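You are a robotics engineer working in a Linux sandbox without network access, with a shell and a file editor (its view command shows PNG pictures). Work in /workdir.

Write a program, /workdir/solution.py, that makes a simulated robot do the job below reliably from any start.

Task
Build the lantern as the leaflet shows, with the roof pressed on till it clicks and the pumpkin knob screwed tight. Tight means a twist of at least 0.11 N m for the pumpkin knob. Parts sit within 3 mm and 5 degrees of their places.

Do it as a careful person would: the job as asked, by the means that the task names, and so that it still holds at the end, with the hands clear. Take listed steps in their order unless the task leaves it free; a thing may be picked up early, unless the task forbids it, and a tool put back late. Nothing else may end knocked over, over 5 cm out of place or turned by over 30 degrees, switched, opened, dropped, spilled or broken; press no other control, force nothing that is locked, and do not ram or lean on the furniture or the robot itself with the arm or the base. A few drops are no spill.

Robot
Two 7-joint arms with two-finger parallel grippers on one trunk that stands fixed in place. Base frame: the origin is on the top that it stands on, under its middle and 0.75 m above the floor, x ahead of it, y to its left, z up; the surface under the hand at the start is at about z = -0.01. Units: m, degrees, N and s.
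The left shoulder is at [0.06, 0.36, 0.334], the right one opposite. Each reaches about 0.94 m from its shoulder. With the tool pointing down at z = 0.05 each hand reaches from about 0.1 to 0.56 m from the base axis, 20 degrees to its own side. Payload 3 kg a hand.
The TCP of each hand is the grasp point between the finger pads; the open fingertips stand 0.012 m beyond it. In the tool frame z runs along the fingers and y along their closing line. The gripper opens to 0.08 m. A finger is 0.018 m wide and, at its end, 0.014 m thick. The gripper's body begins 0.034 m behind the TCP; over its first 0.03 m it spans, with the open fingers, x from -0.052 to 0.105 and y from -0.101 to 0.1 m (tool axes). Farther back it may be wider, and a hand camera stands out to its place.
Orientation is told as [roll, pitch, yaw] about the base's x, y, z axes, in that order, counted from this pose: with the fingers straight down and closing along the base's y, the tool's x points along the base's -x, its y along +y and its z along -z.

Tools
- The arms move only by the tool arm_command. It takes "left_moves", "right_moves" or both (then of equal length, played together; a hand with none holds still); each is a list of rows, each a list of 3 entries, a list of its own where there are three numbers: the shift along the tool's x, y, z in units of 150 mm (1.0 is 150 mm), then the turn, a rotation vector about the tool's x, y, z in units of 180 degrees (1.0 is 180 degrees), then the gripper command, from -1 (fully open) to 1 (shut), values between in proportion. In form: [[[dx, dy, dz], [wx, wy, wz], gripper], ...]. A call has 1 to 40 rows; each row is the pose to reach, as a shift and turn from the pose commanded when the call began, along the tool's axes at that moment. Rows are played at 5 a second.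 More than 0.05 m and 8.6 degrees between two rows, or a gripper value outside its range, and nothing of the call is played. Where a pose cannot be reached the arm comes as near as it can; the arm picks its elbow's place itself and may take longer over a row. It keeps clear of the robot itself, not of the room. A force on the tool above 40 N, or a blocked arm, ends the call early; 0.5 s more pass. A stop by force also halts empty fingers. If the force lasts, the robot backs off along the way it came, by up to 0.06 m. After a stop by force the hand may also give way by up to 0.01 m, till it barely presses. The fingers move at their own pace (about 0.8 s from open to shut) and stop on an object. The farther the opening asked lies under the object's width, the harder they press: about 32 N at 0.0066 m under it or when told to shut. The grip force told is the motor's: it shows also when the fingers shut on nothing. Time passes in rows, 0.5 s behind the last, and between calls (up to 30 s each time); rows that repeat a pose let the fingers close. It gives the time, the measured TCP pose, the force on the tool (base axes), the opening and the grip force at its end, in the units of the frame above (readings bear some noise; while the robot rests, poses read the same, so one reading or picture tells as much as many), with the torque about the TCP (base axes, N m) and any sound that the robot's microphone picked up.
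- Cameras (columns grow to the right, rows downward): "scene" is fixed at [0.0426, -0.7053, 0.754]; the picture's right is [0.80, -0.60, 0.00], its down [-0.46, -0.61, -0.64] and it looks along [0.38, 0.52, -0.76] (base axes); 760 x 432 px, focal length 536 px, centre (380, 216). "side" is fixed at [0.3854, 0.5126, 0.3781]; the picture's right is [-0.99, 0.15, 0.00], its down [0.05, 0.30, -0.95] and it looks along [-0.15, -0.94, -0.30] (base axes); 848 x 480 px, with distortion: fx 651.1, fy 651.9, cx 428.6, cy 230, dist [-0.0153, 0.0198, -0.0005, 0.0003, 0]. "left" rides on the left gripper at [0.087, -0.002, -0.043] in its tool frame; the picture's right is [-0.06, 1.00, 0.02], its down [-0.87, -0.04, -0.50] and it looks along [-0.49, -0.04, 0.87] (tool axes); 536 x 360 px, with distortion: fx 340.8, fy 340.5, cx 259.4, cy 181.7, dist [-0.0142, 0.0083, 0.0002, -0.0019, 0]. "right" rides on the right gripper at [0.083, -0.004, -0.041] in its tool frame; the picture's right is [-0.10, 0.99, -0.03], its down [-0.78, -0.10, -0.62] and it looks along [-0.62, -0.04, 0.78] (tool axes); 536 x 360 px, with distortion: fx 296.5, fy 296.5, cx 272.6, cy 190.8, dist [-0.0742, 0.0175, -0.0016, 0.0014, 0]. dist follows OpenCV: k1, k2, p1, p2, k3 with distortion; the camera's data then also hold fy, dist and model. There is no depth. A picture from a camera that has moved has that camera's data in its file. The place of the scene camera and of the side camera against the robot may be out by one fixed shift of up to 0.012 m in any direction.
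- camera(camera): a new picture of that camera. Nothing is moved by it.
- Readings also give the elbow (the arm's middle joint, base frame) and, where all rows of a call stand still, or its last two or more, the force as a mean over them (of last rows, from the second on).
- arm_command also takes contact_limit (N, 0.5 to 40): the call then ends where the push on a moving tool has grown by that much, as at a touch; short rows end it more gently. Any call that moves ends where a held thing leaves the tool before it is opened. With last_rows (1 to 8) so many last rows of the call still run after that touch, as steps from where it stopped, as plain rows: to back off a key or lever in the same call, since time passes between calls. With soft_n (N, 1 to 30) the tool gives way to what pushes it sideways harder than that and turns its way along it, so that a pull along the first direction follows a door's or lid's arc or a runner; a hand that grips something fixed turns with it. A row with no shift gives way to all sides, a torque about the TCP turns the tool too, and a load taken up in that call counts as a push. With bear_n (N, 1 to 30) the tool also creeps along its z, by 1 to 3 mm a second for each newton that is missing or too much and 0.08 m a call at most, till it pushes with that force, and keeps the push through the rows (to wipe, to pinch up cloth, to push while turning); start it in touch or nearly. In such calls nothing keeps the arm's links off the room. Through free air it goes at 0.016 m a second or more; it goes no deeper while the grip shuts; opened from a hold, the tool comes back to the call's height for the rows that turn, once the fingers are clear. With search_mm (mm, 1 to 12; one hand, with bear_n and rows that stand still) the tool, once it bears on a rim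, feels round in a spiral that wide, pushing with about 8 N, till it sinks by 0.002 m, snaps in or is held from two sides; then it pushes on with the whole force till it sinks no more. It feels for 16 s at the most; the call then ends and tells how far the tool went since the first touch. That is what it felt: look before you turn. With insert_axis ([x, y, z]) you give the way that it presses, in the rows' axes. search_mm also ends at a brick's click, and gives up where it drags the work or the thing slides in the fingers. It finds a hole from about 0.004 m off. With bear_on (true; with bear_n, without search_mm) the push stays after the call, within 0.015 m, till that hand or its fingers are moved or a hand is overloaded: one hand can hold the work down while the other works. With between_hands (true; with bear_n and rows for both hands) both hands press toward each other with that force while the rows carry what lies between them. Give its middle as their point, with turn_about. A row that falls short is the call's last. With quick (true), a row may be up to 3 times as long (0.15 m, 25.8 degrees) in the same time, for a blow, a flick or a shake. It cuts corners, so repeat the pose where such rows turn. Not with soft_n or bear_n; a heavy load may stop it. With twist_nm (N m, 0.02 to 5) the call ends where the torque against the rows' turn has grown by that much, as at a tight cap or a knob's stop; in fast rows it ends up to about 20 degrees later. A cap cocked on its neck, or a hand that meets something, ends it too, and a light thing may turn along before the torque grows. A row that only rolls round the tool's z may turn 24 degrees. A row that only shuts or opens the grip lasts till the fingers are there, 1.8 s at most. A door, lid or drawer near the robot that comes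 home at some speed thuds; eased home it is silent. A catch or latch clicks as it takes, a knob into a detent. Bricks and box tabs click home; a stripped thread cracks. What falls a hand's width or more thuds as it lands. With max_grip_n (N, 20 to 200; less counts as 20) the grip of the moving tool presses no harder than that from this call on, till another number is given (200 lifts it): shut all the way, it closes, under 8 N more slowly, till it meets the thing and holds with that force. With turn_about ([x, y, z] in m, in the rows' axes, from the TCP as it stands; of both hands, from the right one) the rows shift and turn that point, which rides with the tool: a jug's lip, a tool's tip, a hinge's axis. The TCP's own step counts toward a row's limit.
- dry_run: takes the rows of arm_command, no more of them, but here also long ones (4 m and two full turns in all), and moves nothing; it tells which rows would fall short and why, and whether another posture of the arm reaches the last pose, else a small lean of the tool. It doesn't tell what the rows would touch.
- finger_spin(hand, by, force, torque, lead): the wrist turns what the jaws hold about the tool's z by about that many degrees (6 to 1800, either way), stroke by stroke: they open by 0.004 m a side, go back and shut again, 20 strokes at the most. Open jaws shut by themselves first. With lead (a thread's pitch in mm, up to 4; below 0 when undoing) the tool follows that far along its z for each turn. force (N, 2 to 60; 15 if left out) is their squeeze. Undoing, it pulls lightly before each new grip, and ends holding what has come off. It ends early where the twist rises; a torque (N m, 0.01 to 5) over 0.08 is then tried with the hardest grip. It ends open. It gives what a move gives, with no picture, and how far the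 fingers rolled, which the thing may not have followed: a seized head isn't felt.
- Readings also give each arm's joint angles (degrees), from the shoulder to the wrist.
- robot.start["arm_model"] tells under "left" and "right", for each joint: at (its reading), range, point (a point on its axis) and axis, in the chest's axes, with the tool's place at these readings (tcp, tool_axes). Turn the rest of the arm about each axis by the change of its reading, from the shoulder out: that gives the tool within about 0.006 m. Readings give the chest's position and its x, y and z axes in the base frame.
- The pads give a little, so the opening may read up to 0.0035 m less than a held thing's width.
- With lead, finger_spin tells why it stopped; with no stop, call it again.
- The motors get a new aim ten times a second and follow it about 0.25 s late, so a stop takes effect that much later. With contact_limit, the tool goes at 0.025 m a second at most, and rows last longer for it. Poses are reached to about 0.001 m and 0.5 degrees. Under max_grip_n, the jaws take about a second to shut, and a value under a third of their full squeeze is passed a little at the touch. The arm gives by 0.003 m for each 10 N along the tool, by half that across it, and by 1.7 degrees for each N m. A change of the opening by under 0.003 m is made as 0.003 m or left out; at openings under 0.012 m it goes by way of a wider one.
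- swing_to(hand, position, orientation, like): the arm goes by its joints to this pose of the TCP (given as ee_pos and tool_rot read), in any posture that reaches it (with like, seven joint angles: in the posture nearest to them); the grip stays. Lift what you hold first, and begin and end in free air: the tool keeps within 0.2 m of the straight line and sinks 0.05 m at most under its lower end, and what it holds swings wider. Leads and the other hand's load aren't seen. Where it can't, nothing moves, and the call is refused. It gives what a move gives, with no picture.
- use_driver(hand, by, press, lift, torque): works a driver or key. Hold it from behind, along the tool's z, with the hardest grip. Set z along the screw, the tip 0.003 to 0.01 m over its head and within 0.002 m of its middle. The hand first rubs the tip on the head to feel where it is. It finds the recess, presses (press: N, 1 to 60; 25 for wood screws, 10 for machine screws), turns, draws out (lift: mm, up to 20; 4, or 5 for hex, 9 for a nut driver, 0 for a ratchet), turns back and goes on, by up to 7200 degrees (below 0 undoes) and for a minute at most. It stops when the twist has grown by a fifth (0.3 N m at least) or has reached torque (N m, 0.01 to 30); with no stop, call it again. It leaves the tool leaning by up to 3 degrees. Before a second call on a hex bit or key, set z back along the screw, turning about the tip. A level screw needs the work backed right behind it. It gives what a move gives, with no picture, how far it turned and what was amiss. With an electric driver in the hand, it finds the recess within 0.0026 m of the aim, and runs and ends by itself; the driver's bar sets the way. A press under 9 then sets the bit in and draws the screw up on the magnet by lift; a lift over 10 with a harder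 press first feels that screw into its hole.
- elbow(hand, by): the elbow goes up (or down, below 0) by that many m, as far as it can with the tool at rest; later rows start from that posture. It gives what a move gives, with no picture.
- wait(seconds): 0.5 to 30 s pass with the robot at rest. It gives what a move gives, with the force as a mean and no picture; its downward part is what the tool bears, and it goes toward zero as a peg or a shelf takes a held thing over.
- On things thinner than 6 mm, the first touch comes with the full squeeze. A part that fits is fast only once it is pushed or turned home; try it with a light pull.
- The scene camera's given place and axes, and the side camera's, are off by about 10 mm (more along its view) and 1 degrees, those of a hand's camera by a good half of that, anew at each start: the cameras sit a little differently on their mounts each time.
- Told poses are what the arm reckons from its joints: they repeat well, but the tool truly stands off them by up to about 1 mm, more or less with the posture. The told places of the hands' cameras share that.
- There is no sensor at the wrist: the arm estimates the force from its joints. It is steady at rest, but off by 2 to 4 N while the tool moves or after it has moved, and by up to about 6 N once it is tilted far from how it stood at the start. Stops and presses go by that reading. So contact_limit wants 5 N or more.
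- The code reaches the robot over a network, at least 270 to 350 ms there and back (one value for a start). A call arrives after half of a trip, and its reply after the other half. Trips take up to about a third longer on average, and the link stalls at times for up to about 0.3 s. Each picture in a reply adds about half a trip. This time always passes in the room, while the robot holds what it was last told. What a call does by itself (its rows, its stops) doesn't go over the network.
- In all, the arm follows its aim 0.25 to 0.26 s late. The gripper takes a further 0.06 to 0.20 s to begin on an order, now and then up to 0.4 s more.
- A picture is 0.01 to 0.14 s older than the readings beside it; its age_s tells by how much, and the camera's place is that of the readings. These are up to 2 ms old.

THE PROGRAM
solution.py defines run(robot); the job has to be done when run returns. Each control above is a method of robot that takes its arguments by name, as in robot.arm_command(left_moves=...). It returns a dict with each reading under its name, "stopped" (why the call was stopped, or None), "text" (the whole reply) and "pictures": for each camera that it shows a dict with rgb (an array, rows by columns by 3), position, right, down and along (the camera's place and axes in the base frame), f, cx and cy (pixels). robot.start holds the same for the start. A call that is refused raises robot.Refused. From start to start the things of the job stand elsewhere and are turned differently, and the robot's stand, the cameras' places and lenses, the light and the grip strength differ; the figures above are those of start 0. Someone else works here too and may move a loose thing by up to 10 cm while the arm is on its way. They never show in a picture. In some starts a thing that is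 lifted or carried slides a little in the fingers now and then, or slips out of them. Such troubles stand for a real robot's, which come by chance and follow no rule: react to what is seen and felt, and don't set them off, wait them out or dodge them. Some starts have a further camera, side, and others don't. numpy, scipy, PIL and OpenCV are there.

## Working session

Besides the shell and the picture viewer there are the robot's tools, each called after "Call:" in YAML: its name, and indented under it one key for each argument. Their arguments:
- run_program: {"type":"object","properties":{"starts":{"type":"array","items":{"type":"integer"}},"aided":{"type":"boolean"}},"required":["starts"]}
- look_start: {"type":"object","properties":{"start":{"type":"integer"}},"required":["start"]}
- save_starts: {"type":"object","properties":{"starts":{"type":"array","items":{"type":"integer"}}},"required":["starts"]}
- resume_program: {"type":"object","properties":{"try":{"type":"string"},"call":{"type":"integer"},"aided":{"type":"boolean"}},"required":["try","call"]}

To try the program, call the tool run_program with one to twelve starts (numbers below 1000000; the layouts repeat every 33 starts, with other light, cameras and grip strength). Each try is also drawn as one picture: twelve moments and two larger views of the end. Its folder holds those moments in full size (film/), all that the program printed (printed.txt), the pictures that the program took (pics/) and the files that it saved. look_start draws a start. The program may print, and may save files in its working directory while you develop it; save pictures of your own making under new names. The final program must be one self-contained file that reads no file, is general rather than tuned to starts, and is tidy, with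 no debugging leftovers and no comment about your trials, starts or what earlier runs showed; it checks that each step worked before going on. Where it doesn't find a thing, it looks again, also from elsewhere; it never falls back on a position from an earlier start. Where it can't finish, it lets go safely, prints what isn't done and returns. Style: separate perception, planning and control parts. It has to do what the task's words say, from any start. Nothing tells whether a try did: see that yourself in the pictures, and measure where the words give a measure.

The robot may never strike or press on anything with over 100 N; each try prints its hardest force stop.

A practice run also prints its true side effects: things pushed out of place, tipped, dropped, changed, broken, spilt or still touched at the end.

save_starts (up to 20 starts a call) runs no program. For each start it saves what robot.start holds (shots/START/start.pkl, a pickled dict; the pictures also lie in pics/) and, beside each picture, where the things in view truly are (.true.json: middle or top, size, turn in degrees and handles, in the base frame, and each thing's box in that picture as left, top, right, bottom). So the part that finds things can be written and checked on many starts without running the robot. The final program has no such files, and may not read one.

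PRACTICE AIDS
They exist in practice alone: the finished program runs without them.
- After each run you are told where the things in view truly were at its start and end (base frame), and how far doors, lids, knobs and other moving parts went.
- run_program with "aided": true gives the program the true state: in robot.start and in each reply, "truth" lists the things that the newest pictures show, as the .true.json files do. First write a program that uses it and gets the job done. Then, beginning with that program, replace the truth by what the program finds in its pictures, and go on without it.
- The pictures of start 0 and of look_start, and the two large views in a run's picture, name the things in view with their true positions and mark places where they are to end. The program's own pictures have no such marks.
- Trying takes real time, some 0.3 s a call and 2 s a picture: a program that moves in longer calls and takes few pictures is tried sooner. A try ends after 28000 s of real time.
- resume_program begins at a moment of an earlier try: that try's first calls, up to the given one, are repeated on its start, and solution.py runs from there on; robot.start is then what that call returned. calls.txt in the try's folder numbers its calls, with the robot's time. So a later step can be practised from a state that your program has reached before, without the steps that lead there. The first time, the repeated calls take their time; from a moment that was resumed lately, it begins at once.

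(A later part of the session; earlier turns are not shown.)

```bash
cd /workdir && cat src/44_builder.py
```

```text
def rim_of(name):
    """Points round the part's foot, in its frame."""
    half = SHAPES[name].high
    return np.array([(half[0], 0, 0), (-half[0], 0, 0), (0, half[1], 0), (0, -half[1], 0)])


def nearest_alike(name, place, now):
    """Of the poses in which the part looks as it does in the place, the one nearest to its present pose."""
    spin = yaw_of(inverse(place) @ now)
    return place @ pose(rot=turn(2, spin - wrap(spin, 2 * np.pi / SYMMETRY[name]) * (SYMMETRY[name] < 24)))


class Builder:
    """The steps of the job."""

    RUN_UP = nudge(spread(6, 6, 0, 1.5, 1.5, 2))
    POISE, PROBE, PATIENCE = 0.0025, 0.004, 60
    AIMS = [nudge(spread(x, y, 0, yaw=yaw)) for x, y, yaw in
            ((0, 0, 0), (0, 0, 0), (0, 0.5, 0), (0, -0.5, 0), (0.7, 0, 0), (-0.7, 0, 0), (0, 0, 0.8), (0, 0, -0.8))]

    def __init__(self, robot):
        self.rig, self.scene = Rig(robot), Scene()
        self.planner = Planner(self.rig.arms, self.scene)
        self.mover = Mover(self.rig, self.scene, self.planner)
        self.watcher = Watcher(self.mover)
        self.done, self.fast, self.stopovers, self.drags, self.tries = [], set(), [], 0, 0

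    def holding(self, hand, width):
        return max(width - 0.005, 0.4 * width) < self.rig.width(hand) < width + 0.0025

    def check_grip(self, hand, name):
        if not self.holding(hand, self.scene.held_width):
            self.mover.note(hand)
            DEBUG("slip", name, self)
            self.scene.lose(name)
            self.rig.grip(hand, opening_for(self.scene.held_width))
            raise Setback(f"the {name} slipped out of the fingers")

    def confirm(self, hands, *names):
        """Looks at the parts. What has moved is noted for a search, and the step starts afresh."""
        scene = self.scene
        for name in self.watcher.look(hands, *names):
            if name == names[0] and scene.belief.parents[name] != "grip" and scene.excuse and name != scene.base_of(name):
                scene.lose(name)
            scene.miss(name)
            scene.excuse = min(scene.excuse + 0.5, 1)
            raise Setback(f"the {name} was not where it had been")

    def check_way(self, hand, planned, *poses):
        if not self.rig.can_go(hand, *poses):
            self.planner.refused[hand].append(planned)
            raise Setback(f"the {hand} arm cannot go on from this posture")

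    def approach(self, move):
        """Brings the fingers to the part, with two looks at it on the way in. Tells whether nothing was in the way."""
        rig, scene, hand, name = self.rig, self.scene, move.hand, move.name
        rig.grip(hand, opening_for(move.width))
        planned = scene.place(name) @ move.grasp
        if not scene.held(other(hand)):
            self.mover.travel(hand, move.postures)
        elif not self.mover.visit(hand, move.postures[:1]):
            self.planner.refused[hand].append(planned)
            raise NoWay(f"the {hand} hand finds no way to the other")
        for distance in (NEAR, 0):
            (self.watcher.look if scene.held(other(hand)) and scene.excuse else self.confirm)([hand], name)
            tool = scene.place(name) @ move.grasp
            if gap(tool, planned)[0] > 0.008 or gap(tool, planned)[1] > 12 * DEG:
                raise Setback(f"the {name} has shifted")
            if distance:
                self.check_way(hand, planned, backed(tool, distance), tool)
            elbow = rig.elbow(hand)
            touched = rig.go(hand, backed(tool, distance), step=0.005, contact_limit=10)
            if touched or scene.caution < 1 and np.linalg.norm(rig.elbow(hand) - elbow) > 0.12:
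                self.planner.refused[hand].append(planned)
                return False
        return True

    def touch_down(self, hand):
        """Lowers the hand by a millimetre at a time until it bears on something. Tells whether it does."""
        rig, forces = self.rig, []
        while len(forces) < 2 * HOVER / MM:
            rig.go(hand, shifted(rig.aim[hand], -MM * UP), hold=3)
            forces.append(rig.force(hand)[2])
            if forces[-1] > forces[0] + 2.5:
                return True
        return False

    def seize(self, move):
        """Closes the fingers on a part or, for a move with no width, sets their tips on it."""
        rig, hand = self.rig, move.hand
        if self.approach(move):
            rig.grip(hand, 0)
            if self.holding(hand, move.width) if move.width else self.touch_down(hand):
                return
            rig.grip(hand, opening_for(move.width))
        rig.go(hand, backed(rig.aim[hand], 2 * NEAR))
        self.scene.miss(move.name)
        raise Setback(f"the {hand} hand did not get hold of the {move.name}")

    def pick(self, move):
        self.seize(move)
        self.scene.take(move.hand, move.name, move.grasp, move.width)
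        raised = shifted(self.rig.aim[move.hand], HOP * UP)
        self.rig.go(move.hand, raised, backed(raised, APPROACH - HOP), step=0.008)
        self.scene.caution, self.tries = 1.0, 0
        self.check_grip(move.hand, move.name)

    def hand_over(self, give, take):
        """Passes the held part into the other hand."""
        rig, scene, name = self.rig, self.scene, give.name
        self.mover.travel(give.hand, give.postures[::-1])
        self.check_grip(give.hand, name)
        scene.unsettle(name)
        self.watcher.look([give.hand], name)
        scene.unsettle(name, 0.5)
        self.seize(take)
        scene.take(take.hand, name, inverse(scene.place(name)) @ rig.aim[take.hand], take.width)
        self.tries = 0
        rig.grip(give.hand, opening_for(give.width))
        rig.go(give.hand, backed(rig.aim[give.hand], APPROACH), step=0.008)

    def let_go(self, move):
        self.rig.grip(move.hand, min(move.width + 0.013, opening_for(move.width)))
        raised = shifted(self.rig.aim[move.hand], HOP * UP)
        self.rig.go(move.hand, raised, backed(raised, RETREAT))

    def drag(self, move):
        """Slides a part over the table, together with what it stands in."""
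        rig, scene, hand = self.rig, self.scene, move.hand
        carrier, shift = scene.base_of(move.name), (move.place - scene.place(move.name))[:3, 3]
        self.seize(move)
        self.drags += 1
        start = rig.tool(hand)
        rig.go(hand, shifted(rig.aim[hand], shift), step=0.003, contact_limit=22)
        scene.belief.poses[carrier] = shifted(scene.belief.poses[carrier], (rig.tool(hand) - start)[:3, 3] * (1, 1, 0))
        for part in scene.belief.children(carrier):
            scene.unsettle(part)
        self.let_go(move)
        scene.caution = 1.0
        if carrier == move.name:
            scene.lose(carrier)
        else:
            self.confirm([hand], move.name)

    def put_aside(self, move):
        """Sets the held part on the table."""
        rig, scene, hand, name = self.rig, self.scene, move.hand, move.name
        self.mover.travel(hand, move.postures)
        self.check_grip(hand, name)
        self.check_way(hand, move.place @ move.grasp, move.place @ move.grasp)
        scene.unsettle(name)
        self.watcher.look([hand], name)
        tool = move.place @ scene.grasp(name)
        if not rig.go(hand, shifted(tool, 0.02 * UP), shifted(tool, 0.005 * UP), step=0.005, contact_limit=10):
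            rig.go(hand, tool, step=0.001, contact_limit=10)
        scene.leave(name, "table", inverse(scene.belief.place("table")) @ move.place)
        if name in scene.fallen:
            scene.miss(name)
        self.let_go(move)

    def watch_joint(self, move):
        """Brings the other hand's camera to where it sees the part meet its seat from a second side."""
        mouth = shifted(move.place, (HANDLING[move.name].entry + self.POISE) * UP)
        tool, arm = mouth @ move.grasp, self.rig.arms[move.hand]
        own_side = unit(tool[:3, 0] * (1, 1, 0))
        poised = arm.follow(move.postures[-1:], tool[None])[0] + np.outer(STROKE if move.name == "knob" else 0, np.eye(7)[6])
        rise = {"candle": 0.5, "roof": 0.25, "knob": 0.25}.get(move.name, 0.45)
        targets = apply(mouth, rim_of(move.name) * (0.5 if move.name == "roof" else 1))

        def wish(outward):
            return 4 * ramp(abs(outward @ own_side), 0.45, 1) + 5 * ramp(abs(outward[:, 2] - rise), 0.1, 0.6)

        postures = self.planner.viewpoints(other(move.hand), self.rig.joints(other(move.hand)),
                                           np.vstack([self.rig.joints(move.hand), move.postures, poised]), targets, 0.19, wish)
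        return [move.hand] + [other(move.hand)] * self.mover.visit(other(move.hand), postures)

    def misfit(self, name, height=0.0, offset=pose()):
        """The pose at that height over the part's seat, and the way from the rim of its foot to there."""
        now = self.scene.belief.place(name)
        goal = nearest_alike(name, shifted(self.scene.seat(name) @ offset, height * UP), now)
        return goal, apply(goal, rim_of(name)) - apply(now, rim_of(name))

    def heights(self, name):
        """How high the rim of the part's foot is over its seat."""
        return -self.misfit(name)[1][:, 2]

    def seated(self, name):
        goal, off = self.misfit(name)
        return (np.hypot(*off.mean(0)[:2]) < 2.5 * MM and self.heights(name).mean() < 2.5 * MM
                and gap(goal, self.scene.belief.place(name))[1] < 4.5 * DEG)

    def review(self, hand, name, eyes, slip):
        """Measures the held part and the one that takes it afresh."""
        self.check_grip(hand, name)
        self.scene.unsettle(name, slip)
        self.scene.unsettle(SEATS[name][0], 0.2 * slip)
        self.confirm(eyes, name, SEATS[name][0])

    def line_up(self, hand, name, eyes, offset):
        """Poises the part just over its seat. Each try runs up the same way, so that the joints' friction repeats."""
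        rig, height = self.rig, HANDLING[name].entry + self.POISE
        for attempt in range(7):
            goal, off = self.misfit(name, height + 0.004 * (attempt == 0), offset)
            DEBUG("misfit", name, off)
            if attempt > 1 and np.hypot(*off.T[:2]).max() < (0.16 + 0.03 * attempt) * MM and abs(off[:, 2]).max() < MM:
                return
            tool = goal @ inverse(self.scene.belief.place(name)) @ rig.aim[hand]
            tool = blend(rig.aim[hand], tool, 1 if attempt < 2 or abs(off).max() > 1.5 * MM else 0.65)
            run_up = shifted(tool @ self.RUN_UP, 0.016 * UP)
            if rig.go(hand, run_up, shifted(tool, 0.008 * UP), tool, step=0.005, hold=2, contact_limit=12):
                rig.go(hand, shifted(rig.aim[hand], HOP * UP), step=0.005)
                raise Setback(f"the {name} met something on the way to its seat")
            self.review(hand, name, eyes, 0.1)

    def sink(self, hand, name, height, **options):
        return self.rig.go(hand, shifted(self.rig.aim[hand], (height - self.heights(name).mean()) * UP), **options)

    def insert(self, hand, name, eyes):
        """Brings the held part into its seat, and tells whether it could. Later tries aim a little to the sides."""
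        rig, entry = self.rig, HANDLING[name].entry
        drive_home = {"roof": self.press, "knob": self.start_thread}.get(name, self.lower)
        for offset in self.AIMS:
            self.line_up(hand, name, eyes, offset)
            poised = rig.aim[hand]
            self.sink(hand, name, entry - self.PROBE, step=0.002, hold=2)
            self.review(hand, name, eyes, 0.5)
            DEBUG("depth", name, self.misfit(name, entry)[1])
            if self.heights(name).max() < entry - 1.5 * MM and drive_home(hand, name, eyes):
                return True
            rig.go(hand, shifted(poised, 0.004 * UP), step=0.004)
            self.review(hand, name, eyes, 1)
        return False

    def lower(self, hand, name, eyes):
        """Slides the part down its seat. Tells whether it got there."""
        for _ in range(4):
            before = self.heights(name).mean()
            if not self.sink(hand, name, 0.7 * MM, step=0.004, contact_limit=14):
                return True
            self.review(hand, name, eyes, 1)
            if self.heights(name).mean() > before - 0.003:
                break
        return self.heights(name).max() < 0.002

    def press(self, hand, name, eyes):
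        """Presses the roof on, harder and harder. Tells whether it clicked."""
        rig = self.rig
        rig.clicked = False
        seated = shifted(rig.aim[hand], -self.heights(name).mean() * UP)
        for depth in np.arange(0.002, 0.016, 0.002):
            if rig.go(hand, shifted(seated, -depth * UP), step=0.002, hold=2) or rig.clicked:
                break
        rig.go(hand, shifted(rig.aim[hand], rig.force(hand)[2] * rig.GIVE * UP), step=0.003)
        if rig.clicked:
            self.fast.add(name)
        return rig.clicked

    def start_thread(self, hand, name, eyes):
        """Gives the knob its first turn."""
        axis = pose(self.scene.belief.place(name)[:3, 3])
        return not self.rig.go(hand, axis @ pose(rot=turn(2, STROKE[-1])) @ inverse(axis) @ self.rig.aim[hand])

    def stroke(self, hand, name, eyes, middle):
        """Turns the knob on by one grip, in short steps near its seat. Tells whether the lantern turned along."""
        rig, scene, height = self.rig, self.scene, max(self.heights(name).mean(), 0)
        angles = STROKE if height < 2.2 * MM else STROKE[[0, -1]]
        heights = height + LEAD * (angles - angles[0]) * (4 if height > 4.8 * MM else 1)
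        tools = pose(scene.seat(name)[:3, 3] + np.outer(heights, UP), turn(2, angles)) @ middle
        rig.grip(hand, opening_for(WIDTHS[name]))
        rig.go(hand, tools[0])
        rig.grip(hand, 0)
        if not self.holding(hand, WIDTHS[name]):
            raise Setback(f"the {name} came off its stud")
        for tool, angle in zip(tools[1:], np.diff(angles)):
            rig.go(hand, tool, hold=2)
            scene.lower(name, -LEAD * angle)
            along = scene.turned_along(self.watcher.views(*eyes), angle)
            DEBUG("stroke", self.heights(name)[:1], round(along / DEG, 1), rig.twist(hand))
            if along < -3 * DEG:
                return True
        return False

    def screw(self, move, eyes):
        """Runs the knob down and on until the whole lantern turns with it, or the fingers slip round it.

        Either takes at least twice the twist that is asked for.
        """
        yaw = yaw_of(move.place @ move.grasp @ pose(rot=TOOL_DOWN))
        middle = upright(0, 0, 0, yaw) @ plain_grasp(move.name)
        for _ in range(28):
            if self.stroke(move.hand, move.name, eyes, middle):
                break
        if self.heights(move.name).mean() < 2 * MM:
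            self.fast.add(move.name)

    def fit(self, move):
        """Takes the held part to its seat and leaves it there; a knob that is on its stud is screwed on."""
        scene, hand, name = self.scene, move.hand, move.name
        (carrier, local), planned = SEATS[name], move.place @ move.grasp
        self.mover.travel(hand, move.postures)
        self.check_way(hand, planned, planned)
        eyes = self.watch_joint(move)
        if scene.held(hand):
            self.review(hand, name, eyes, 1)
            if not self.insert(hand, name, eyes):
                self.planner.refused[hand].append(planned)
                raise Setback(f"the {name} does not go into its seat")
            scene.leave(name, carrier, shifted(local, self.heights(name).mean() * (name == "knob") * UP))
        else:
            self.confirm(eyes, name)
        try:
            if name == "knob":
                self.screw(move, eyes)
        finally:
            self.let_go(move)
        self.confirm(eyes, name)
        if not self.finished(name):
            raise Setback(f"the {name} is not seated")
        self.done.append(name)

    def finished(self, name):
        DEBUG("seated", name, self.misfit(name)[1])
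        return self.seated(name) and (name in self.fast or name not in ("roof", "knob"))

    def stopover(self, hand, name):
        """The move that sets the held part on a free spot, or None."""
        scene, spots, self.stopovers = self.scene, self.stopovers + self.planner.free_spots(name), []
        moves = (self.planner.set_down(hand, name, scene.held_width, scene.grasp(name), spot, False, attitude)
                 for attitude in attitudes(name, scene.grasp(name)) for spot in spots)
        return next(filter(None, moves), None)

    def deliver(self, hand, name):
        """Fits the held part or, where the grasp is not right for that, sets it down or hands it over."""
        scene, planner, move = self.scene, self.planner, None
        self.check_grip(hand, name)
        if self.tries > (4 if name in PANES else 2):
            scene.fallen.add(name)
        if scene.held_width == WIDTHS[name]:
            move = planner.set_down(hand, name, WIDTHS[name], scene.grasp(name), scene.seat(name), True)
        if price(move) > 8 or self.stopovers or name in scene.fallen:
            if name not in PANES and (aside := self.stopover(hand, name)):
                return self.put_aside(aside)
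            if name not in ("roof", "knob") and (meeting := planner.handover(hand, name)):
                DEBUG("plan", "handover", *meeting)
                return self.hand_over(*meeting)
        if not move:
            raise Setback(f"the {hand} hand cannot bring the {name} to its seat")
        self.tries += 1
        return self.fit(move)

    def rework(self, name):
        """Has another look at a part that has been left in its seat, and sets right what is amiss."""
        scene, planner = self.scene, self.planner
        scene.unsettle(name)
        scene.miss(name)
        self.watcher.relocate("frame")
        if self.finished(name):
            self.done.append(name)
        elif name == "knob" and (move := cheapest(
                planner.set_down(hand, name, WIDTHS[name], plain_grasp(name), scene.seat(name), True) for hand in HANDS)):
            self.fit(move)
        elif name == "roof" and name in self.fast and (move := planner.retrieve(name)):
            self.seize(move)
            self.press(move.hand, name, [move.hand])
            self.let_go(move)
        else:
            self.fetch(name)

    def fetch(self, name):
        """Picks the part up, or first makes room for that."""
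        scene, planner = self.scene, self.planner
        if self.drags < 10 and (shove := planner.shove(name)):
            DEBUG("plan", "shove", shove)
            return self.drag(shove)
        move = planner.transfer(name, scene.place(name), scene.seat(name))
        relay = planner.relay(name) if price(move) > 4 and name not in PANES else None
        self.stopovers = [relay.place] if price(relay) + 1 < price(move) else []
        move = relay if self.stopovers else move
        if not move and planner.transfer(name, None, scene.seat(name)):
            move = planner.retrieve(name)
        DEBUG("plan", name, move, relay)
        if move:
            return self.pick(move)
        if scene.caution:
            scene.caution = max(scene.caution - 0.7, 0)
        else:
            self.watcher.survey()
        raise Setback(f"neither hand has room to get the {name} to its seat")

    def advance(self, name):
        """Does the next thing that brings the part nearer to its seat."""
        scene = self.scene
        hand = next(filter(scene.held, HANDS), None)
        if not scene.mapped:
            self.watcher.survey()
        elif scene.missing:
            self.watcher.relocate(scene.missing[0])
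        elif hand:
            self.deliver(hand, name)
        elif scene.belief.parents[name] == SEATS[name][0]:
            self.rework(name)
        else:
            self.fetch(name)

    def mount(self, name):
        """Works on one part until it is in its seat. Tells whether it got there."""
        self.drags = self.scene.excuse = 0
        for _ in range(self.PATIENCE):
            DEBUG("step", name, self)
            try:
                self.advance(name)
            except Setback as setback:
                print("Setback:", setback)
            if name in self.done:
                return True
        return False

    def retire(self):
        """Sets down what is still in a hand and takes both hands clear of the work."""
        for hand in filter(self.scene.held, HANDS):
            with suppress(Setback):
                if move := self.stopover(hand, self.scene.held(hand)):
                    self.put_aside(move)
        for hand in HANDS:
            with suppress(Setback):
                self.mover.draw_back(hand)

    def build(self):
        for hand in HANDS:
            tool = self.rig.aim[hand]
            self.rig.go(hand, shifted(tool, max(0.42 - tool[2, 3], 0) * UP), step=0.03)
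        all(map(self.mount, SEATS))
        self.retire()


def run(robot):
    builder = Builder(robot)
    builder.build()
    left_over = [name for name in SEATS if name not in builder.done]
    print("Not fitted: " + ", ".join(left_over) if left_over else "The lantern is built.")
```

```bash
cd /workdir && cat src/40_rig.py src/42_mover.py
```

```text
# ======================================================================================
# CONTROL
# ======================================================================================

class Setback(Exception):
    """A step did not work out; another attempt may."""


class NoWay(Setback):
    """An arm cannot get to where it should go."""


class Rig:
    """The robot's calls, in poses and metres."""

    GIVE = 0.0003  # metres for each newton along the tool

    def __init__(self, robot):
        self.robot, self.reading, self.clicked = robot, robot.start, False
        self.arms = {hand: Arm(hand, robot.start) for hand in HANDS}
        self.aim = {hand: self.tool(hand) for hand in HANDS}
        self.opening = {hand: self.width(hand) for hand in HANDS}

    def tool(self, hand):
        return tool_pose(self.reading, hand)

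    def joints(self, hand):
        return self.arms[hand].from_reading(self.reading[hand + "_joint angles"])

    def width(self, hand):
        return self.reading[hand + "_gripper_width"]

    def elbow(self, hand):
        return np.array(self.reading[hand + "_elbow"])

    def force(self, hand):
        return np.array(self.reading[hand + "_contact_force"])

    def twist(self, hand):
        return self.reading[hand + "_torque"][2]

    def balls(self):
        return np.vstack([TRUNK] + [rows for hand, arm in self.arms.items()
                                   for rows in (arm.foot, arm.balls(self.joints(hand), arm.gripper(self.width(hand))))])

    def rest(self, seconds=0.5):
        self.reading = self.robot.wait(seconds=seconds)

    def picture(self, hand):
        return self.robot.camera(camera=hand)["pictures"][hand]

    def _rows(self, hand, poses, step, hold):
        here, axes = self.aim[hand], self.aim[hand][:3, :3]
        rows, last, grip = [], np.zeros(6), float(np.clip(1 - self.opening[hand] / 0.04, -1, 1))
        for target in poses:
            move = np.append((target[:3, 3] - here[:3, 3]) @ axes, rot_log(axes.T @ target[:3, :3]))
            count = max(np.linalg.norm((move - last)[:3]) / step, np.linalg.norm((move - last)[3:]) / (8 * DEG))
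            rows += list(np.linspace(last, move, int(count) + 2)[1:])
            last = move
        return {hand + "_moves": [[(row[:3] / 0.15).tolist(), (row[3:] / np.pi).tolist(), grip]
                                  for row in rows + [last] * hold]}

    def _call(self, control, **arguments):
        try:
            return control(**arguments)
        except self.robot.Refused as refusal:
            raise Setback(f"the robot refused: {refusal}") from None

    def can_go(self, hand, *poses):
        reply = self._call(self.robot.dry_run, **self._rows(hand, poses, 0.02, 0))
        return not any("fall short" in key for key in reply)

    def go(self, hand, *poses, step=0.012, hold=1, **options):
        """Moves the tool in straight lines through the poses. Returns why it stopped early, if it did."""
        self.reading = self._call(self.robot.arm_command, **self._rows(hand, poses, step, hold), **options)
        self.clicked |= any(sound in str(self.reading.get("heard")) for sound in ("snap", "click"))
        stopped = self.reading["stopped"] or next((key for key in self.reading if "out of reach" in key), None)
        self.aim[hand] = self.tool(hand) if stopped else poses[-1]
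        return stopped

    def grip(self, hand, opening):
        self.opening[hand] = opening
        self.go(hand, self.aim[hand])

    def swing(self, hand, stops):
        """Moves the joints straight through the postures. Returns the posture that it could not pass, if any."""
        arm, path = self.arms[hand], [self.joints(hand)]
        for stop in stops:
            path += list(np.linspace(path[-1], stop, int(abs(stop - path[-1])[:6].max() / (70 * DEG)) + 2)[1:])
        for last, q in zip(path, path[1:]):
            tool = arm.tool(q)
            angles = Rotation.from_matrix(tool[:3, :3] @ TOOL_DOWN).as_euler("xyz", degrees=True)
            try:
                self.reading = self.robot.swing_to(hand=hand, position=tool[:3, 3].tolist(),
                                                   orientation=angles.tolist(), like=arm.to_reading(q).tolist())
            except self.robot.Refused:
                return (last + q) / 2
            self.aim[hand] = self.tool(hand)
            if self.reading["stopped"]:
                raise Setback(f"a swing fell short: {self.reading['stopped']}")
            if gap(self.tool(hand), tool)[0] > 0.01 or abs(self.joints(hand) - q)[[1, 3, 5]].max() > 12 * DEG:
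                return (last + q) / 2
            self.aim[hand] = tool
        return None


class Mover:
    """Brings the arms from posture to posture, clear of the things and of each other."""

    def __init__(self, rig, scene, planner):
        self.rig, self.scene, self.planner = rig, scene, planner
        self.rng = np.random.default_rng(0)

    def note(self, hand):
        self.scene.stand(hand, self.rig.joints(hand), self.rig.tool(hand))

    def space(self, hand, wary=False):
        for side in filter(self.scene.held, HANDS):
            self.note(side)
        return self.planner.space(hand, self.rig.width(hand), self.rig.joints(other(hand)), wary=wary)

    def draw_back(self, hand):
        """Takes the hand up or back in a straight line, if that gives it more room."""
        rig, space, here = self.rig, self.space(hand), self.rig.aim[hand]
        slanted = turn(2, np.arange(8) * np.pi / 4) @ unit(np.array([1.0, 0, 1]))
        ways, lengths = np.vstack([UP, unit(UP - here[:3, 2]), -here[:3, 2], slanted]), np.arange(13) * 0.01
        tools = shifted(here, ways[:, None] * lengths[:, None]).reshape(-1, 4, 4)
        q, reached = space.arm.follow(np.tile(rig.joints(hand), (len(tools), 1)), tools)
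        room = space.swing_room(q).reshape(len(ways), -1)
        fine = (reached & (space.arm.margin(q) > DEG) & (q[:, 3] < -30 * DEG)).reshape(room.shape)
        fine = np.cumprod(fine & (room > min(room[0, 0] - 0.004, 0.01)), axis=1) > 0
        merit = np.minimum(room, 0.03) - 0.02 * lengths
        merit[-len(slanted):] -= 0.008
        best = np.where(fine, merit, -1).argmax()
        if best % len(lengths) and "left the" in (rig.go(hand, tools[best], hold=0) or ""):
            raise Setback(f"the {hand} hand has lost its load")

    def _route(self, hand, goal, avoided):
        """A way for the arm. Even where it works with less caution, it swings clear of doubtful places if it can."""
        space, task = self.space(hand), (self.rig.joints(hand), goal, self.rng, avoided)
        return self.scene.caution < 1 and space.route(*task, self.space(hand, True)) or space.route(*task)

    def _swing(self, hand, goal):
        rig, avoided = self.rig, []
        while abs(goal - rig.joints(hand)).max() > DEG:
            self.draw_back(hand)
            route = self._route(hand, goal, avoided) if len(avoided) < 3 else None
            if route is None:
                return False
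            avoided.append(rig.swing(hand, route))
            if avoided[-1] is None:
                break
        return True

    def park(self, hand, other_postures):
        """Rests the arm where it leaves room for these postures of the other."""
        parks = self.planner.resting_postures(hand, self.rig.joints(hand), other_postures)
        return any(self._swing(hand, q) for q in parks[self.space(hand).swing_room(parks) > 0.015][:3])

    def travel(self, hand, postures):
        """Swings to the first of the postures, with the other arm clear of them all."""
        rig, neighbour = self.rig, other(hand)
        for attempt in range(3):
            if attempt == 2:
                self.park(hand, np.vstack([rig.joints(neighbour), self.planner.parks[neighbour]]))
            if attempt:
                clear = self.park(neighbour, np.vstack([postures, rig.joints(hand)]))
            else:
                clear = self.planner.room_between(hand, postures, rig.joints(neighbour)[None])[0] > 0.06
            if clear and self._swing(hand, postures[0]):
                return
        self.planner.refused[hand] += list(rig.arms[hand].tool(postures[[0, -1]]))
        raise NoWay(f"the {hand} arm finds no way")

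    def visit(self, hand, postures):
        """Swings to the first of the postures to which there is a way, while the other arm stays."""
        return any(self._swing(hand, q) for q in postures)


class Watcher:
    """Points the hands' cameras at things and passes the pictures on to the scene."""

    def __init__(self, mover):
        self.mover, self.rig, self.scene, self.planner = mover, mover.rig, mover.scene, mover.planner
        self.phases = itertools.count()

    def views(self, *hands):
        rig, views = self.rig, []
        rig.rest()
        for hand in hands:
            picture, bracket = rig.picture(hand), rig.arms[hand].bracket
            stance = self.scene.stand(hand, rig.joints(hand), camera_pose(picture) @ inverse(bracket))
            views.append(View(picture, hand, stance, bracket, rig.balls(), self.scene.belief.places()))
        return views

    def look(self, hands, *names):
        """Measures the parts afresh. Returns those that are not where they should be."""
        views = self.views(*hands)
        self.scene.age()
        return self.scene.update(views, names)

    def sweep(self):
        """Pictures of the whole table from above."""
        views, phase = [], next(self.phases)
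        for hand, order in (("right", 1), ("left", -1)):
            if not self.scene.held(hand):
                tools = survey_poses(self.rig.arms[hand], phase)[::order, None]
                costs, postures = self.planner.space(hand, 0.08).reach(tools)
                for track in postures[np.isfinite(costs)]:
                    with suppress(NoWay):
                        self.mover.travel(hand, track)
                        views += self.views(hand)
        return views

    def survey(self):
        """Finds all that is missing and maps what else stands on the table."""
        scene, views = self.scene, self.sweep()
        needed = [name for name in scene.belief.children("table") if name != "holder" or scene.belief.children(name)]
        for name in scene.update(views, needed):
            scene.miss(name)
        for name in list(scene.missing):
            scene.search(views, name)
        if scene.missing:
            scene.fallen |= set(scene.missing) & set(SEATS) & set(scene.homes)
            raise Setback("not found: " + ", ".join(scene.missing))
        scene.update(views, [])
        bodies = np.vstack([TRUNK] + [balls for arm in self.rig.arms.values()
                                     for balls in (arm.foot, np.insert(arm.plate - 0.01 * UP, 3, 0, axis=1))])
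        if not any(map(scene.held, HANDS)):
            scene.clutter, scene.mapped = map_clutter(scene.belief, views, bodies, self.mover.rng), True
        scene.age()

    def aim(self, hand, targets, distance, wish, other_postures=()):
        """Brings the hand's camera to where it sees the targets; the other arm stays. Tells whether it could."""
        others = np.array([*other_postures, self.rig.joints(other(hand))])
        return self.mover.visit(hand, self.planner.viewpoints(hand, self.rig.joints(hand), others, targets, distance, wish))

    def circle(self, name, distance):
        """Searches round a thing's last place, from above and from the sides. Tells whether it was found."""
        scene, rig, views, used = self.scene, self.rig, [], [-UP]
        last = apply(scene.belief.place(name), SHAPES[name].middle)
        targets = last + turn(2, np.arange(4) * np.pi / 2) @ (1, 0, 0.4) * 0.14 * distance
        hands = sorted((hand for hand in HANDS if not scene.held(hand)),
                       key=lambda hand: np.linalg.norm(rig.tool(hand)[:3, 3] - last))

        def wish(outward):
            return 6 * (1 - outward[:, 2]) + 6 * ramp((outward @ np.transpose(used)).max(1), 0.8, 1)

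        for hand in (hands[0], hands[0], hands[-1], hands[-1]):
            self.mover.park(other(hand), rig.joints(hand)[None])
            if self.aim(hand, targets, distance, wish):
                views += self.views(hand)
                used.append(unit(scene.belief.camera(views[-1])[:3, 3] - last))
                if len(views) > 1 and scene.search(views, name):
                    return True
        return False

    def relocate(self, name):
        """Finds a thing again that has moved. One that may have fallen over gets a closer look too."""
        scene = self.scene
        for thorough in (False, True):
            if thorough or not self.circle(name, 0.36):
                scene.miss(name)
                self.survey()
            if name not in scene.fallen or self.circle(name, 0.16 + SHAPES[name].radius):
                break
        if name not in PANES and lean_of(scene.belief.place(name)) < 3 * DEG:
            scene.fallen.discard(name)
```

```bash
cd /workdir && cat src/31_grasps.py src/32_planner.py
```

```text
# height: of the grip on the part; lift: of the part over its seat when it arrives; entry: how deep it goes in.
Handling = namedtuple("Handling", "height lift entry")
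HANDLING = {"candle": Handling(0.046, 0.11, RING_TOP - FLOOR),
            "roof": Handling(0.047, 0.05, POST_TOP - ROOF_SEAT),
            "knob": Handling(0.013, 0.045, STUD_TOP - BOSS_TOP),
            **dict.fromkeys(PANES, Handling(0.065, 0.11, POST_TOP - FLOOR))}
APPROACH, RETREAT, NEAR, HOP, HOVER = 0.085, 0.045, 0.03, 0.015, 0.005
STROKE, LEAD = np.linspace(60, -60, 7) * DEG, MM / (2 * np.pi)  # the knob's turn for each grip, and its thread
FINGERTIPS = np.array([0.009, 0.01, 0.012])  # a corner of the shut fingers, in the tool's frame

# Ways to hold a part where it has that width, plainest first: for each cost, a row of tool poses in the part's frame.
Grips = namedtuple("Grips", "width costs tools")


def opening_for(width):
    return float(np.clip(width + 0.013, 0.026, 0.08)) if width else 0.0


def backed(tool, distance):
    return tool @ pose(-distance * UP)


def both_ways(*values):
    return np.unique(np.outer(values, (-1, 1)))


def mixes(*choices):
    """One array for each set of choices; together they run through all combinations."""
    return np.array(list(itertools.product(*choices))).T


def spins(count):
    return pose(rot=turn(2, np.arange(count) * 2 * np.pi / count))


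def holds_at(x, z, tilt, roll, back):
    """Tool poses that point at (x, 0, z) from above, tilted, rolled and drawn back; in millimetres and degrees."""
    return (pose(np.column_stack([x, 0 * x, z]) * MM, turn(0, roll * DEG) @ turn(1, tilt * DEG))
            @ pose(np.outer(back, MM * UP), TOOL_DOWN))


def grasps(name):
    """The grips with which a part can be set down."""
    if name in PANES:
        tilts, rolls, shifts, backs = (0, 10, 20, 30, 45), (0,), (0, 15, 28), (0, 6)
    elif name == "knob":
        tilts, rolls, shifts, backs = (0, 10, 18, 24, 28, 36, 44, 48, 52), (0, 8), (0, 4), (3.5, 7.5)
    elif name == "candle":
        tilts, rolls, shifts, backs = (0, 15, 25, 35, 45, 60), (0,), (0, 4), (0, 7)
    else:
        tilts, rolls, shifts, backs = (0, 10, 20), (0,), (0,), (0, 2.5)
    x, z, tilt, roll, back = mixes(both_ways(*shifts), [HANDLING[name].height / MM],
                                   both_ways(*tilts), both_ways(*rolls), backs)
    costs = 0.3 * (tilt != 0) + (tilt / 40) ** 2 + abs(roll) / 15 + np.sqrt(abs(x) / 30) + (back - backs[0]) / 8
    holds = holds_at(x, z, tilt, roll, back)[np.argsort(costs), None]
    lowest = holds[..., 2, 3] - abs(holds[..., 2, :3]) @ (FINGERTIPS + (0, opening_for(WIDTHS[name]) / 2 + 0.004, 0))
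    holds = shifted(holds, (ROOF_TOP * (name == "roof") + 0.0018 - lowest[..., None]).clip(0) * UP)
    return Grips(WIDTHS[name], np.sort(costs), spins(2 if name in PANES else 24) @ holds)


def plain_grasp(name):
    return grasps(name).tools[0, 0]


def makeshift_grasps(name):
    """Further sets of grips, for a part that lies badly or goes from hand to hand.

    The first set comes from all sides. A pane has a second, by its edges, for when it lies flat.
    """
    def grips(width, xs, zs, tilts=range(0, 360, 15), rolls=(0,), backs=(0,)):
        holds = holds_at(*mixes(xs, zs, tilts, rolls, backs))
        holds = holds[between(carried(holds, Arm.HAND), SHAPES[name].balls) > -0.004]
        return Grips(width, np.full(len(holds), 3.0), holds[:, None] @ spins(2))

    if name in PANES:
        return [grips(WIDTHS[name], both_ways(0, 32), (12, 38.5, 65)),
                grips(PANE_TOP, both_ways(0, 16, 30), (38.5,), (0,), both_ways(90), (10.7,))]
    if name == "knob":
        slants = np.array(sorted(both_ways(*range(60, 180, 10)), key=lambda slant: abs(slant - 14)))
        tools = spins(24) @ holds_at(*mixes((0,), (13,), slants, (0,), (5,)))[:, None]
        return [Grips(WIDTHS[name], (abs(slants - 14) / 80) ** 3, tools)]
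    return [] if name == "roof" else [grips(WIDTHS[name], (0,), (10, 27), backs=(3.5,))]


def attitudes(name, grasp):
    """The poses in which a held part may be left on a spot. The knob is righted in stages if need be."""
    wrist = unit(-grasp[:3, 2] * (1, 1, 0))
    leans = [0, *np.linspace(*KNOB_LEANS[1:], 8)] if name == "knob" else [0]
    return [laid_down(name, pose(), np.cos(lean) * UP + np.sin(lean) * wrist) for lean in leans]


def sliding_grips(name, place, way):
    """Slanted grips that are only good for sliding a part that way over the table.

    The candle is taken by its top. On the knob or a lying pane the shut fingertips are set, from just above.
    """
    if name == "candle":
        x, z, tilt, roll, back = mixes(both_ways(4), (49,), range(-60, 61, 10), both_ways(0, 10, 20), (6,))
        width, tools = 0.041, spins(72) @ holds_at(x, z, tilt, roll, back)[:, None]
    else:
        spot = 0.011 * UP - 0.007 * way
        if name in PANES:
            spot = 0.002 * UP + 0.026 * unit(way - (way @ place[:3, 1]) * place[:3, 1])
        tilt, roll = mixes(range(-50, 51, 10), both_ways(0, 14, 21, 28, 35))
        hands = spins(72) @ pose(rot=turn(0, roll * DEG) @ turn(1, tilt * DEG) @ TOOL_DOWN)[:, None]
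        hover = pose(apply(place, SHAPES[name].solids[0].middle) + spot + HOVER * UP)
        width, tools = 0.0, inverse(place) @ hover @ hands @ pose(np.sign(hands[..., 2, :3].round(3)) * FINGERTIPS)
    costs = (tilt / 35) ** 2 + abs(roll) / 20
    return Grips(width, np.sort(costs), tools[np.argsort(costs)])


# A hand holds the named part with the grasp and brings it to the place; the postures start with a hover.
Move = namedtuple("Move", "cost hand name width grasp place postures")
HOPELESS = 20  # the cost of a move for which there is no way


def cheapest(moves):
    return min(filter(None, moves), key=lambda move: move.cost, default=None)


def price(move, most=np.inf):
    return most if move is None else min(move.cost, most)


def batches(costs, size):
    """Slices of growing length through rising costs, each with its least cost."""
    start, most = 0, 16 * size
    while start < len(costs):
        yield costs[start], slice(start, start + size)
        start, size = start + size, min(2 * size, most)


def best_move(name, grips, place, judge):
    """The cheapest move with one of the grips, or None. The judge gives costs and postures for a hand and holds."""
    best = None
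    for (least, batch), hand in itertools.product(batches(grips.costs, 1), HANDS):
        if least > price(best):
            break
        costs, postures = judge(hand, grips.tools[batch])
        costs += grips.costs[batch, None]
        k = np.unravel_index(costs.argmin(), costs.shape)
        if costs[k] < price(best):
            best = Move(costs[k], hand, name, grips.width, grips.tools[batch][k], place, postures[k])
    return best


class Planner:
    """Chooses hands, grasps, postures and points of view."""

    def __init__(self, arms, scene):
        self.arms, self.scene = arms, scene
        self.refused = {hand: [] for hand in HANDS}
        shapes = np.array([(0, -25, 0, -115, 0, 95, 0), (0, -10, 0, -50, 0, 80, 0)]) * DEG
        self.parks = {hand: np.array([shape + np.eye(7)[0] * arm.outward * bearing * DEG
                                      for shape in shapes for bearing in (0, 25, 50, 75, 100)])
                      for hand, arm in arms.items()}

    def space(self, hand, opening, other_q=None, without=(), wary=False):
        """The room for one arm and its load; with no posture given, the other arm is expected to make way."""
        arm, neighbour, scene = self.arms[hand], self.arms[other(hand)], self.scene
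        fixed, held = [POLE, neighbour.foot], scene.held(hand)
        if other_q is not None:
            fixed.append(neighbour.balls(other_q).reshape(-1, 4) + (0, 0, 0, 0.01))
        load = carried(inverse(scene.grasp(held)), SHAPES[held].balls) if held and held not in without else []
        plates = [arm.plate, neighbour.plate] if scene.caution else []
        points = np.vstack([scene.obstacles([held, *without], wary), POLE_FOOT.skin, *plates])
        return Space(arm, opening, load, points, scene.level() if scene.mapped else TALLEST,
                     np.vstack(fixed), np.vstack([arm.keep_out, neighbour.keep_out]))

    def room_between(self, hand, postures, other_postures):
        """The gap between a run of postures of the hand's arm and each of the other arm's postures."""
        balls = self.arms[hand].balls(postures)
        return np.stack([between(balls, rest).min(-1) for rest in self.arms[other(hand)].balls(other_postures)], -1)

    def resting_postures(self, hand, q, other_postures):
        """The postures in which the arm is out of the other's way, best first."""
        parks = self.parks[hand]
        costs = (3 * crowding(self.room_between(other(hand), other_postures, parks), 0.02, 0.15)
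                 + 0.3 * np.linalg.norm(parks - q, axis=1))
        return parks[np.argsort(costs)[:np.isfinite(costs).sum()]]

    def _reach(self, hand, space, track, roll=0.0):
        tracks = np.stack(track, -3)
        flat = tracks.reshape((-1,) + tracks.shape[-3:])
        costs, postures = space.reach(flat, roll)
        live = np.isfinite(costs)
        costs[live] += crowding(self.room_between(hand, postures[live], self.parks[other(hand)]).max(-1), 0.025, 0.07)
        for tool in self.refused[hand]:
            costs += 8 * ramp(np.linalg.norm((flat[:, -1] - tool) * (1, 1, 1, 15), axis=(1, 2)), 0.5, 0)
        return costs.reshape(tracks.shape[:-3]), postures.reshape(tracks.shape[:-2] + (7,))

    def _picks(self, hand, space, name, source, holds):
        tools = source @ holds
        costs, postures = self._reach(hand, space, [backed(tools, APPROACH), backed(tools, NEAR),
                                                    shifted(tools, HOP * UP), tools])
        live = np.isfinite(costs) & (tools[..., 2, 2] > -0.999) & (name not in PANES)
        for distance in (NEAR, APPROACH):
            swept = carried(shifted(source, HOP * UP - distance * tools[live, :3, 2]), SHAPES[name].balls)
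            costs[live] += crowding(space.gaps(swept).min(-1), -0.003, 0.005)
        return costs, postures

    def _placings(self, hand, space, name, tools, final):
        screwed = final and name == "knob"
        track = [shifted(tools, share * HANDLING[name].lift * UP) for share in (1, 0.4, 0)]
        costs, postures = self._reach(hand, space, track, screwed * (STROKE[0] + 10 * DEG))
        if final and name == "candle":
            eyes = (inverse(self.scene.place("frame")) @ tools @ self.arms[hand].bracket)[..., :3, 3]
            costs += 2 * SHAPES["frame"].hides(0.03 * UP, eyes.reshape(-1, 3)).reshape(costs.shape)
        if final and name in ("roof", "knob"):
            square = (tools[..., 2, 2] < -np.cos(7 * DEG))
            costs += np.where(square, 0, np.inf if screwed else 4)
        if screwed:
            costs += crowding(space.hand_room(tools[..., None, :, :] @ pose(rot=turn(2, STROKE))).min(-1), 0.003, 0.025)
        return costs, postures

    def _arrivals(self, hand, space, name, goal, holds, final=True):
        """The cost of setting the part down with each of the holds, turned in the best of the ways that look alike."""
        costs = self._placings(hand, space, name, goal @ holds, final)[0]
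        return np.tile(costs.reshape(len(costs), SYMMETRY[name], -1).min(1), SYMMETRY[name])

    def transfer(self, name, source, goal, final=True, grips=None):
        """The best way to take the part at the source and set it down at the goal; either may be left out."""
        grips = grips or grasps(name)
        spaces = {hand: self.space(hand, opening_for(grips.width), without=[name]) for hand in HANDS}
        if name == "knob" and final and goal is not None:
            grips = Grips(grips.width, grips.costs[:1], grips.tools[:1])

        def judge(hand, holds):
            costs, postures = np.zeros(holds.shape[:2]), np.zeros(holds.shape[:2])
            if source is not None:
                costs, postures = self._picks(hand, spaces[hand], name, source, holds)
            live = np.isfinite(costs).any(1)
            if goal is not None and live.any():
                costs[live] += self._arrivals(hand, spaces[hand], name, goal, holds[live], final)
            return costs, postures

        return best_move(name, grips, goal, judge)

    def retrieve(self, name):
        """The best way to get the part into a hand at all."""
        best = None
        for grips in (grasps(name), *makeshift_grasps(name)):
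            if grips.costs[0] < price(best):
                best = cheapest([best, self.transfer(name, self.scene.place(name), None, grips=grips)])
        return best

    def set_down(self, hand, name, width, grasp, place, final, attitude=pose()):
        """The best way for the hand to have the part at the place with that grasp, or None."""
        goals = place @ spins(SYMMETRY[name]) @ attitude
        costs, postures = self._placings(hand, self.space(hand, width + 0.01, without=[name]), name, goals @ grasp, final)
        k = costs.argmin()
        return Move(costs[k], hand, name, width, grasp, goals[k], postures[k]) if costs[k] < np.inf else None

    def floor_plan(self, without):
        """All that stands on the table but for one thing, as seen from above."""
        feet = [arm.shoulder + 0.08 * spins(48)[:, :3, 0] for arm in self.arms.values()]
        return cKDTree(np.vstack([self.scene.obstacles([without]), POLE_FOOT.skin, *feet])[:, :2])

    def free_spots(self, name, count=8):
        """Places where the part could stand clear of everything and is easy to reach."""
        spots = table_grid([(0.1, -0.75), (0.46, 0.3)], 0.01, self.scene.level()).reshape(-1, 3)
        room = self.floor_plan(name).query(spots[:, :2])[0] - np.linalg.norm(SHAPES[name].skin[:, :2], axis=1).max()
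        reaches = np.array([np.linalg.norm((spots - arm.shoulder)[:, :2], axis=1) for arm in self.arms.values()])
        cost = crowding(room, 0.01, 0.07) + crowding(reaches.min(0), 0.2, 0.34) + ramp(reaches.max(0), 0.68, 0.79)
        chosen = []
        while len(chosen) < count and np.isfinite(cost).any():
            chosen.append(spots[cost.argmin()])
            cost[np.linalg.norm(spots - chosen[-1], axis=1) < 0.07] = np.inf
        return [pose(spot) for spot in chosen]

    def relay(self, name):
        """The best way to bring the part to a free spot from which it can be fitted."""
        source, seat = self.scene.place(name), self.scene.seat(name)
        best, pick = None, price(self.transfer(name, source, None))
        onward = [(price(self.transfer(name, spot, seat)), spot) for spot in self.free_spots(name) if pick < np.inf]
        for cost, spot in sorted(onward, key=lambda entry: entry[0]):
            if cost + pick + 1 < price(best):
                move = self.transfer(name, source, spot, False)
                if cost + price(move) < price(best):
                    best = move._replace(cost=cost + move.cost)
        return best

    def _meeting(self, name, holds):
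        """Moves that bring the hands to the part in the air, each hand with its (width, grasp); or None."""
        wrists = [backed(holds[hand][1], 0.2)[:3, 3] for hand in HANDS]
        across, sideways = unit(wrists[0] - wrists[1]), np.array([0, 1.0, 0])
        x, y, z, swivel, spin = mixes((0.28, 0.4), both_ways(0, 0.12), (0.22, 0.36), both_ways(0, 30), range(0, 360, 30))
        facing = rot_exp(np.pi * unit(across + sideways + 1e-6))
        places = (pose(np.column_stack([x, y, z]), turn(2, swivel * DEG) @ turn(1, spin * DEG) @ facing)
                  @ pose(-SHAPES[name].middle))
        costs, postures = 2 * z, {hand: np.zeros((len(z), 2, 7)) for hand in HANDS}
        for hand, (width, grasp) in holds.items():
            live = np.isfinite(costs)
            track = [backed(places[live] @ grasp, distance) for distance in (APPROACH, 0)]
            extra, postures[hand][live] = self._reach(hand, self.space(hand, 0.08, without=[name]), track)
            costs[live] += extra
        for k in np.argsort(costs)[:np.isfinite(costs).sum()]:
            left, right = (self.arms[hand].balls(postures[hand][k]) for hand in HANDS)
            if min(between(a[:, :Arm.LINK_BALLS], b.reshape(-1, 4)).min() for a, b in ((left, right), (right, left))) > 0.04:
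                return [Move(costs[k], hand, name, *holds[hand], places[k], postures[hand][k]) for hand in holds]
        return None

    def handover(self, giver, name):
        """Moves of the giver and the taker that leave the part in a grasp for its seat, or else with its top free."""
        scene, taker, options = self.scene, other(giver), []
        held, opening = scene.grasp(name), opening_for(WIDTHS[name])
        giving = np.vstack([carried(backed(held, distance), self.arms[giver].gripper(opening_for(scene.held_width)))
                            for distance in (0, NEAR)])
        for last, grips in zip((True, False), (grasps(name), *makeshift_grasps(name))):
            rooms = [between(carried(backed(grips.tools, distance), self.arms[taker].gripper(opening)), giving)
                     for distance in (0, NEAR, APPROACH)]
            costs = grips.costs[:, None] + 3 * crowding(np.min(rooms, axis=0), 0.008, 0.03)
            live = np.isfinite(costs).any(1)
            if last and live.any():
                space = self.space(taker, opening, without=[name])
                costs[live] += self._arrivals(taker, space, name, scene.seat(name), grips.tools[live])
            elif not last:
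                costs += 3 - grips.tools[..., 2, 2]
            options += [(costs[k], grips.tools[k]) for k in zip(*np.nonzero(costs < np.inf))]
        meetings = (self._meeting(name, {giver: (scene.held_width, held), taker: (WIDTHS[name], grasp)})
                    for _, grasp in sorted(options, key=lambda option: option[0])[:10])
        return next(filter(None, meetings), None)

    def trouble(self, name):
        """How hard it is to get the part to its seat. A pane cannot be set down on the way, only handed over."""
        seat = self.scene.seat(name)
        direct = price(self.transfer(name, self.scene.place(name), seat)) if name in PANES else np.inf
        if direct < 8:
            return direct
        return min(direct, price(self.retrieve(name), HOPELESS) + 6 * (name in PANES)
                   + 2 * price(self.transfer(name, None, seat), HOPELESS))

    def _drag(self, carrier, handle, shift):
        """The best way to shift a thing, by itself or by a part that stands in it."""
        source = self.scene.place(handle)
        grips = sliding_grips(handle, source, unit(shift)) if handle == carrier else grasps(handle)
        spaces = {(hand, part): self.space(hand, opening_for(grips.width), without=[part])
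                  for hand in HANDS for part in {carrier, handle}}

        def judge(hand, holds):
            tools = source @ holds
            track = [backed(tools, APPROACH), backed(shifted(tools, shift + HOP * UP), RETREAT),
                     shifted(tools, shift), shifted(tools, shift / 2), tools]
            costs, postures = self._reach(hand, spaces[hand, carrier], track)
            return costs + crowding(spaces[hand, handle].hand_room(tools), 0.002, 0.025), postures

        return best_move(handle, grips, shifted(source, shift), judge)

    def _shifts(self, carrier, length):
        """Shifts that keep a thing clear of the others. The holder goes only lengthwise and stays near its place."""
        place = self.scene.belief.place(carrier)
        homeward = (self.scene.homes[carrier] - place[:3, 3]) * (1, 1, 0)
        if carrier == "holder":
            shifts = np.outer(both_ways(0.6, 1) * length, place[:3, 1])
            shifts = shifts[np.linalg.norm(shifts - homeward, axis=1) < 0.043]
        else:
            shifts = homeward * (carrier == "frame") + length * spins(8 if carrier == "frame" else 16)[:, :3, 0]
        plan, skin = self.floor_plan(carrier), apply(place, SHAPES[carrier].balls[:, :3])
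        tracks = skin + np.linspace(0, 1, 4)[:, None, None] * shifts[:, None, None]
        close = ramp(plan.query(tracks[..., :2])[0], 0.012, 0)
        return shifts[np.all([(x <= x[:, :1] + 0.1).all(1) for x in (close.max(2), close.sum(2))], axis=0)]

    def _eased(self, name, carrier, shift):
        """The trouble with the part after that shift of the carrier."""
        belief = self.scene.belief
        start, belief.poses[carrier] = belief.poses[carrier], shifted(belief.poses[carrier], shift)
        trouble, belief.poses[carrier] = self.trouble(name), start
        return trouble

    def shove(self, name):
        """A short drag of the part itself, the holder or the frame that makes the part much easier to fit, or None."""
        belief, now = self.scene.belief, self.trouble(name)
        pane, stuck = name in PANES, now >= HOPELESS
        slides = {"candle": now > 12, "knob": now > 12 and not self.scene.caution, "roof": False}.get(
            name, stuck and abs(belief.place(name)[2, 1]) > 0.8)
        stages = ([[(name, 0.04), (name, 0.06)], [(name, 0.1)]] * bool(slides and belief.parents[name] == "table")
                  + [[("holder", 0.04), ("frame", 0.036)]] * bool(now > (5 if pane else 9))
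                  + [[("frame", 0.07)], [("frame", 0.11)]] * bool(stuck))
        handles = {"holder": belief.children("holder"), name: [name],
                   "frame": ["roof"] if "roof" in belief.children("frame") else belief.children("frame")}
        for stage in stages:
            options = [(self._eased(name, carrier, shift), carrier, shift) for carrier, length in stage
                       if handles[carrier] for shift in self._shifts(carrier, length)]
            for trouble, carrier, shift in sorted(options, key=lambda option: option[0]):
                if trouble < now - (8 if stuck else 2):
                    move = cheapest(self._drag(carrier, handle, shift) for handle in handles[carrier])
                    if price(move) < now - 1:
                        return move
        return None

    def viewpoints(self, hand, q, other_postures, targets, distance, wish):
        """Postures from which the hand's camera sees the target points, best first.

        The wish gives a cost to each direction from the targets to the camera.
        """
        arm, middle = self.arms[hand], targets.mean(0)
        space = self.space(hand, 0.08, other_postures)
        bearing, rise, far = mixes(range(0, 360, 20), (14, 27, 42, 58, 75), (1, 1.3, 1.75))
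        outward = (turn(2, bearing * DEG) @ turn(1, -rise * DEG))[:, :, 0]
        eyes = middle + distance * far[:, None] * outward
        rays = targets[:, None] + np.linspace(0.05, 0.9, 16)[:, None] * (eyes[:, None] - targets)[:, :, None]
        rays = np.pad(rays, ((0, 0),) * 3 + ((0, 1),))
        neighbour = self.arms[other(hand)]
        bodies = np.vstack([neighbour.foot, neighbour.balls(other_postures[-1], neighbour.hand)])
        hidden = (between(rays, bodies) < 0.003) | (space.gaps(rays[:, :, 7:]).min(-1) < 0.007)
        merits = np.repeat(wish(outward) + 5 * hidden.mean(1) + 1.5 * (far - 1), 6)
        tools = (looking(eyes, middle, -UP)[:, None] @ spins(6) @ inverse(arm.bracket)).reshape(-1, 4, 4)
        merits += crowding(space.hand_room(tools), 0.02, space.PLENTY)
        order, found = np.argsort(merits)[:np.isfinite(merits).sum()], []
        for least, batch in batches(merits[order], 40):
            if sum(cost < least + 1 for cost, _ in found) >= 4:
                break
            costs, postures = space.reach(tools[order[batch], None])
            costs += merits[order[batch]] + 0.12 * np.linalg.norm(postures[:, 0] - q, axis=1)
            costs += crowding(space.arm_room(postures[:, 0]), 0.025, space.PLENTY)
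            found += [entry for entry in zip(costs, postures[:, 0]) if entry[0] < np.inf]
        return [posture for _, posture in sorted(found, key=lambda entry: entry[0])[:6]]
```

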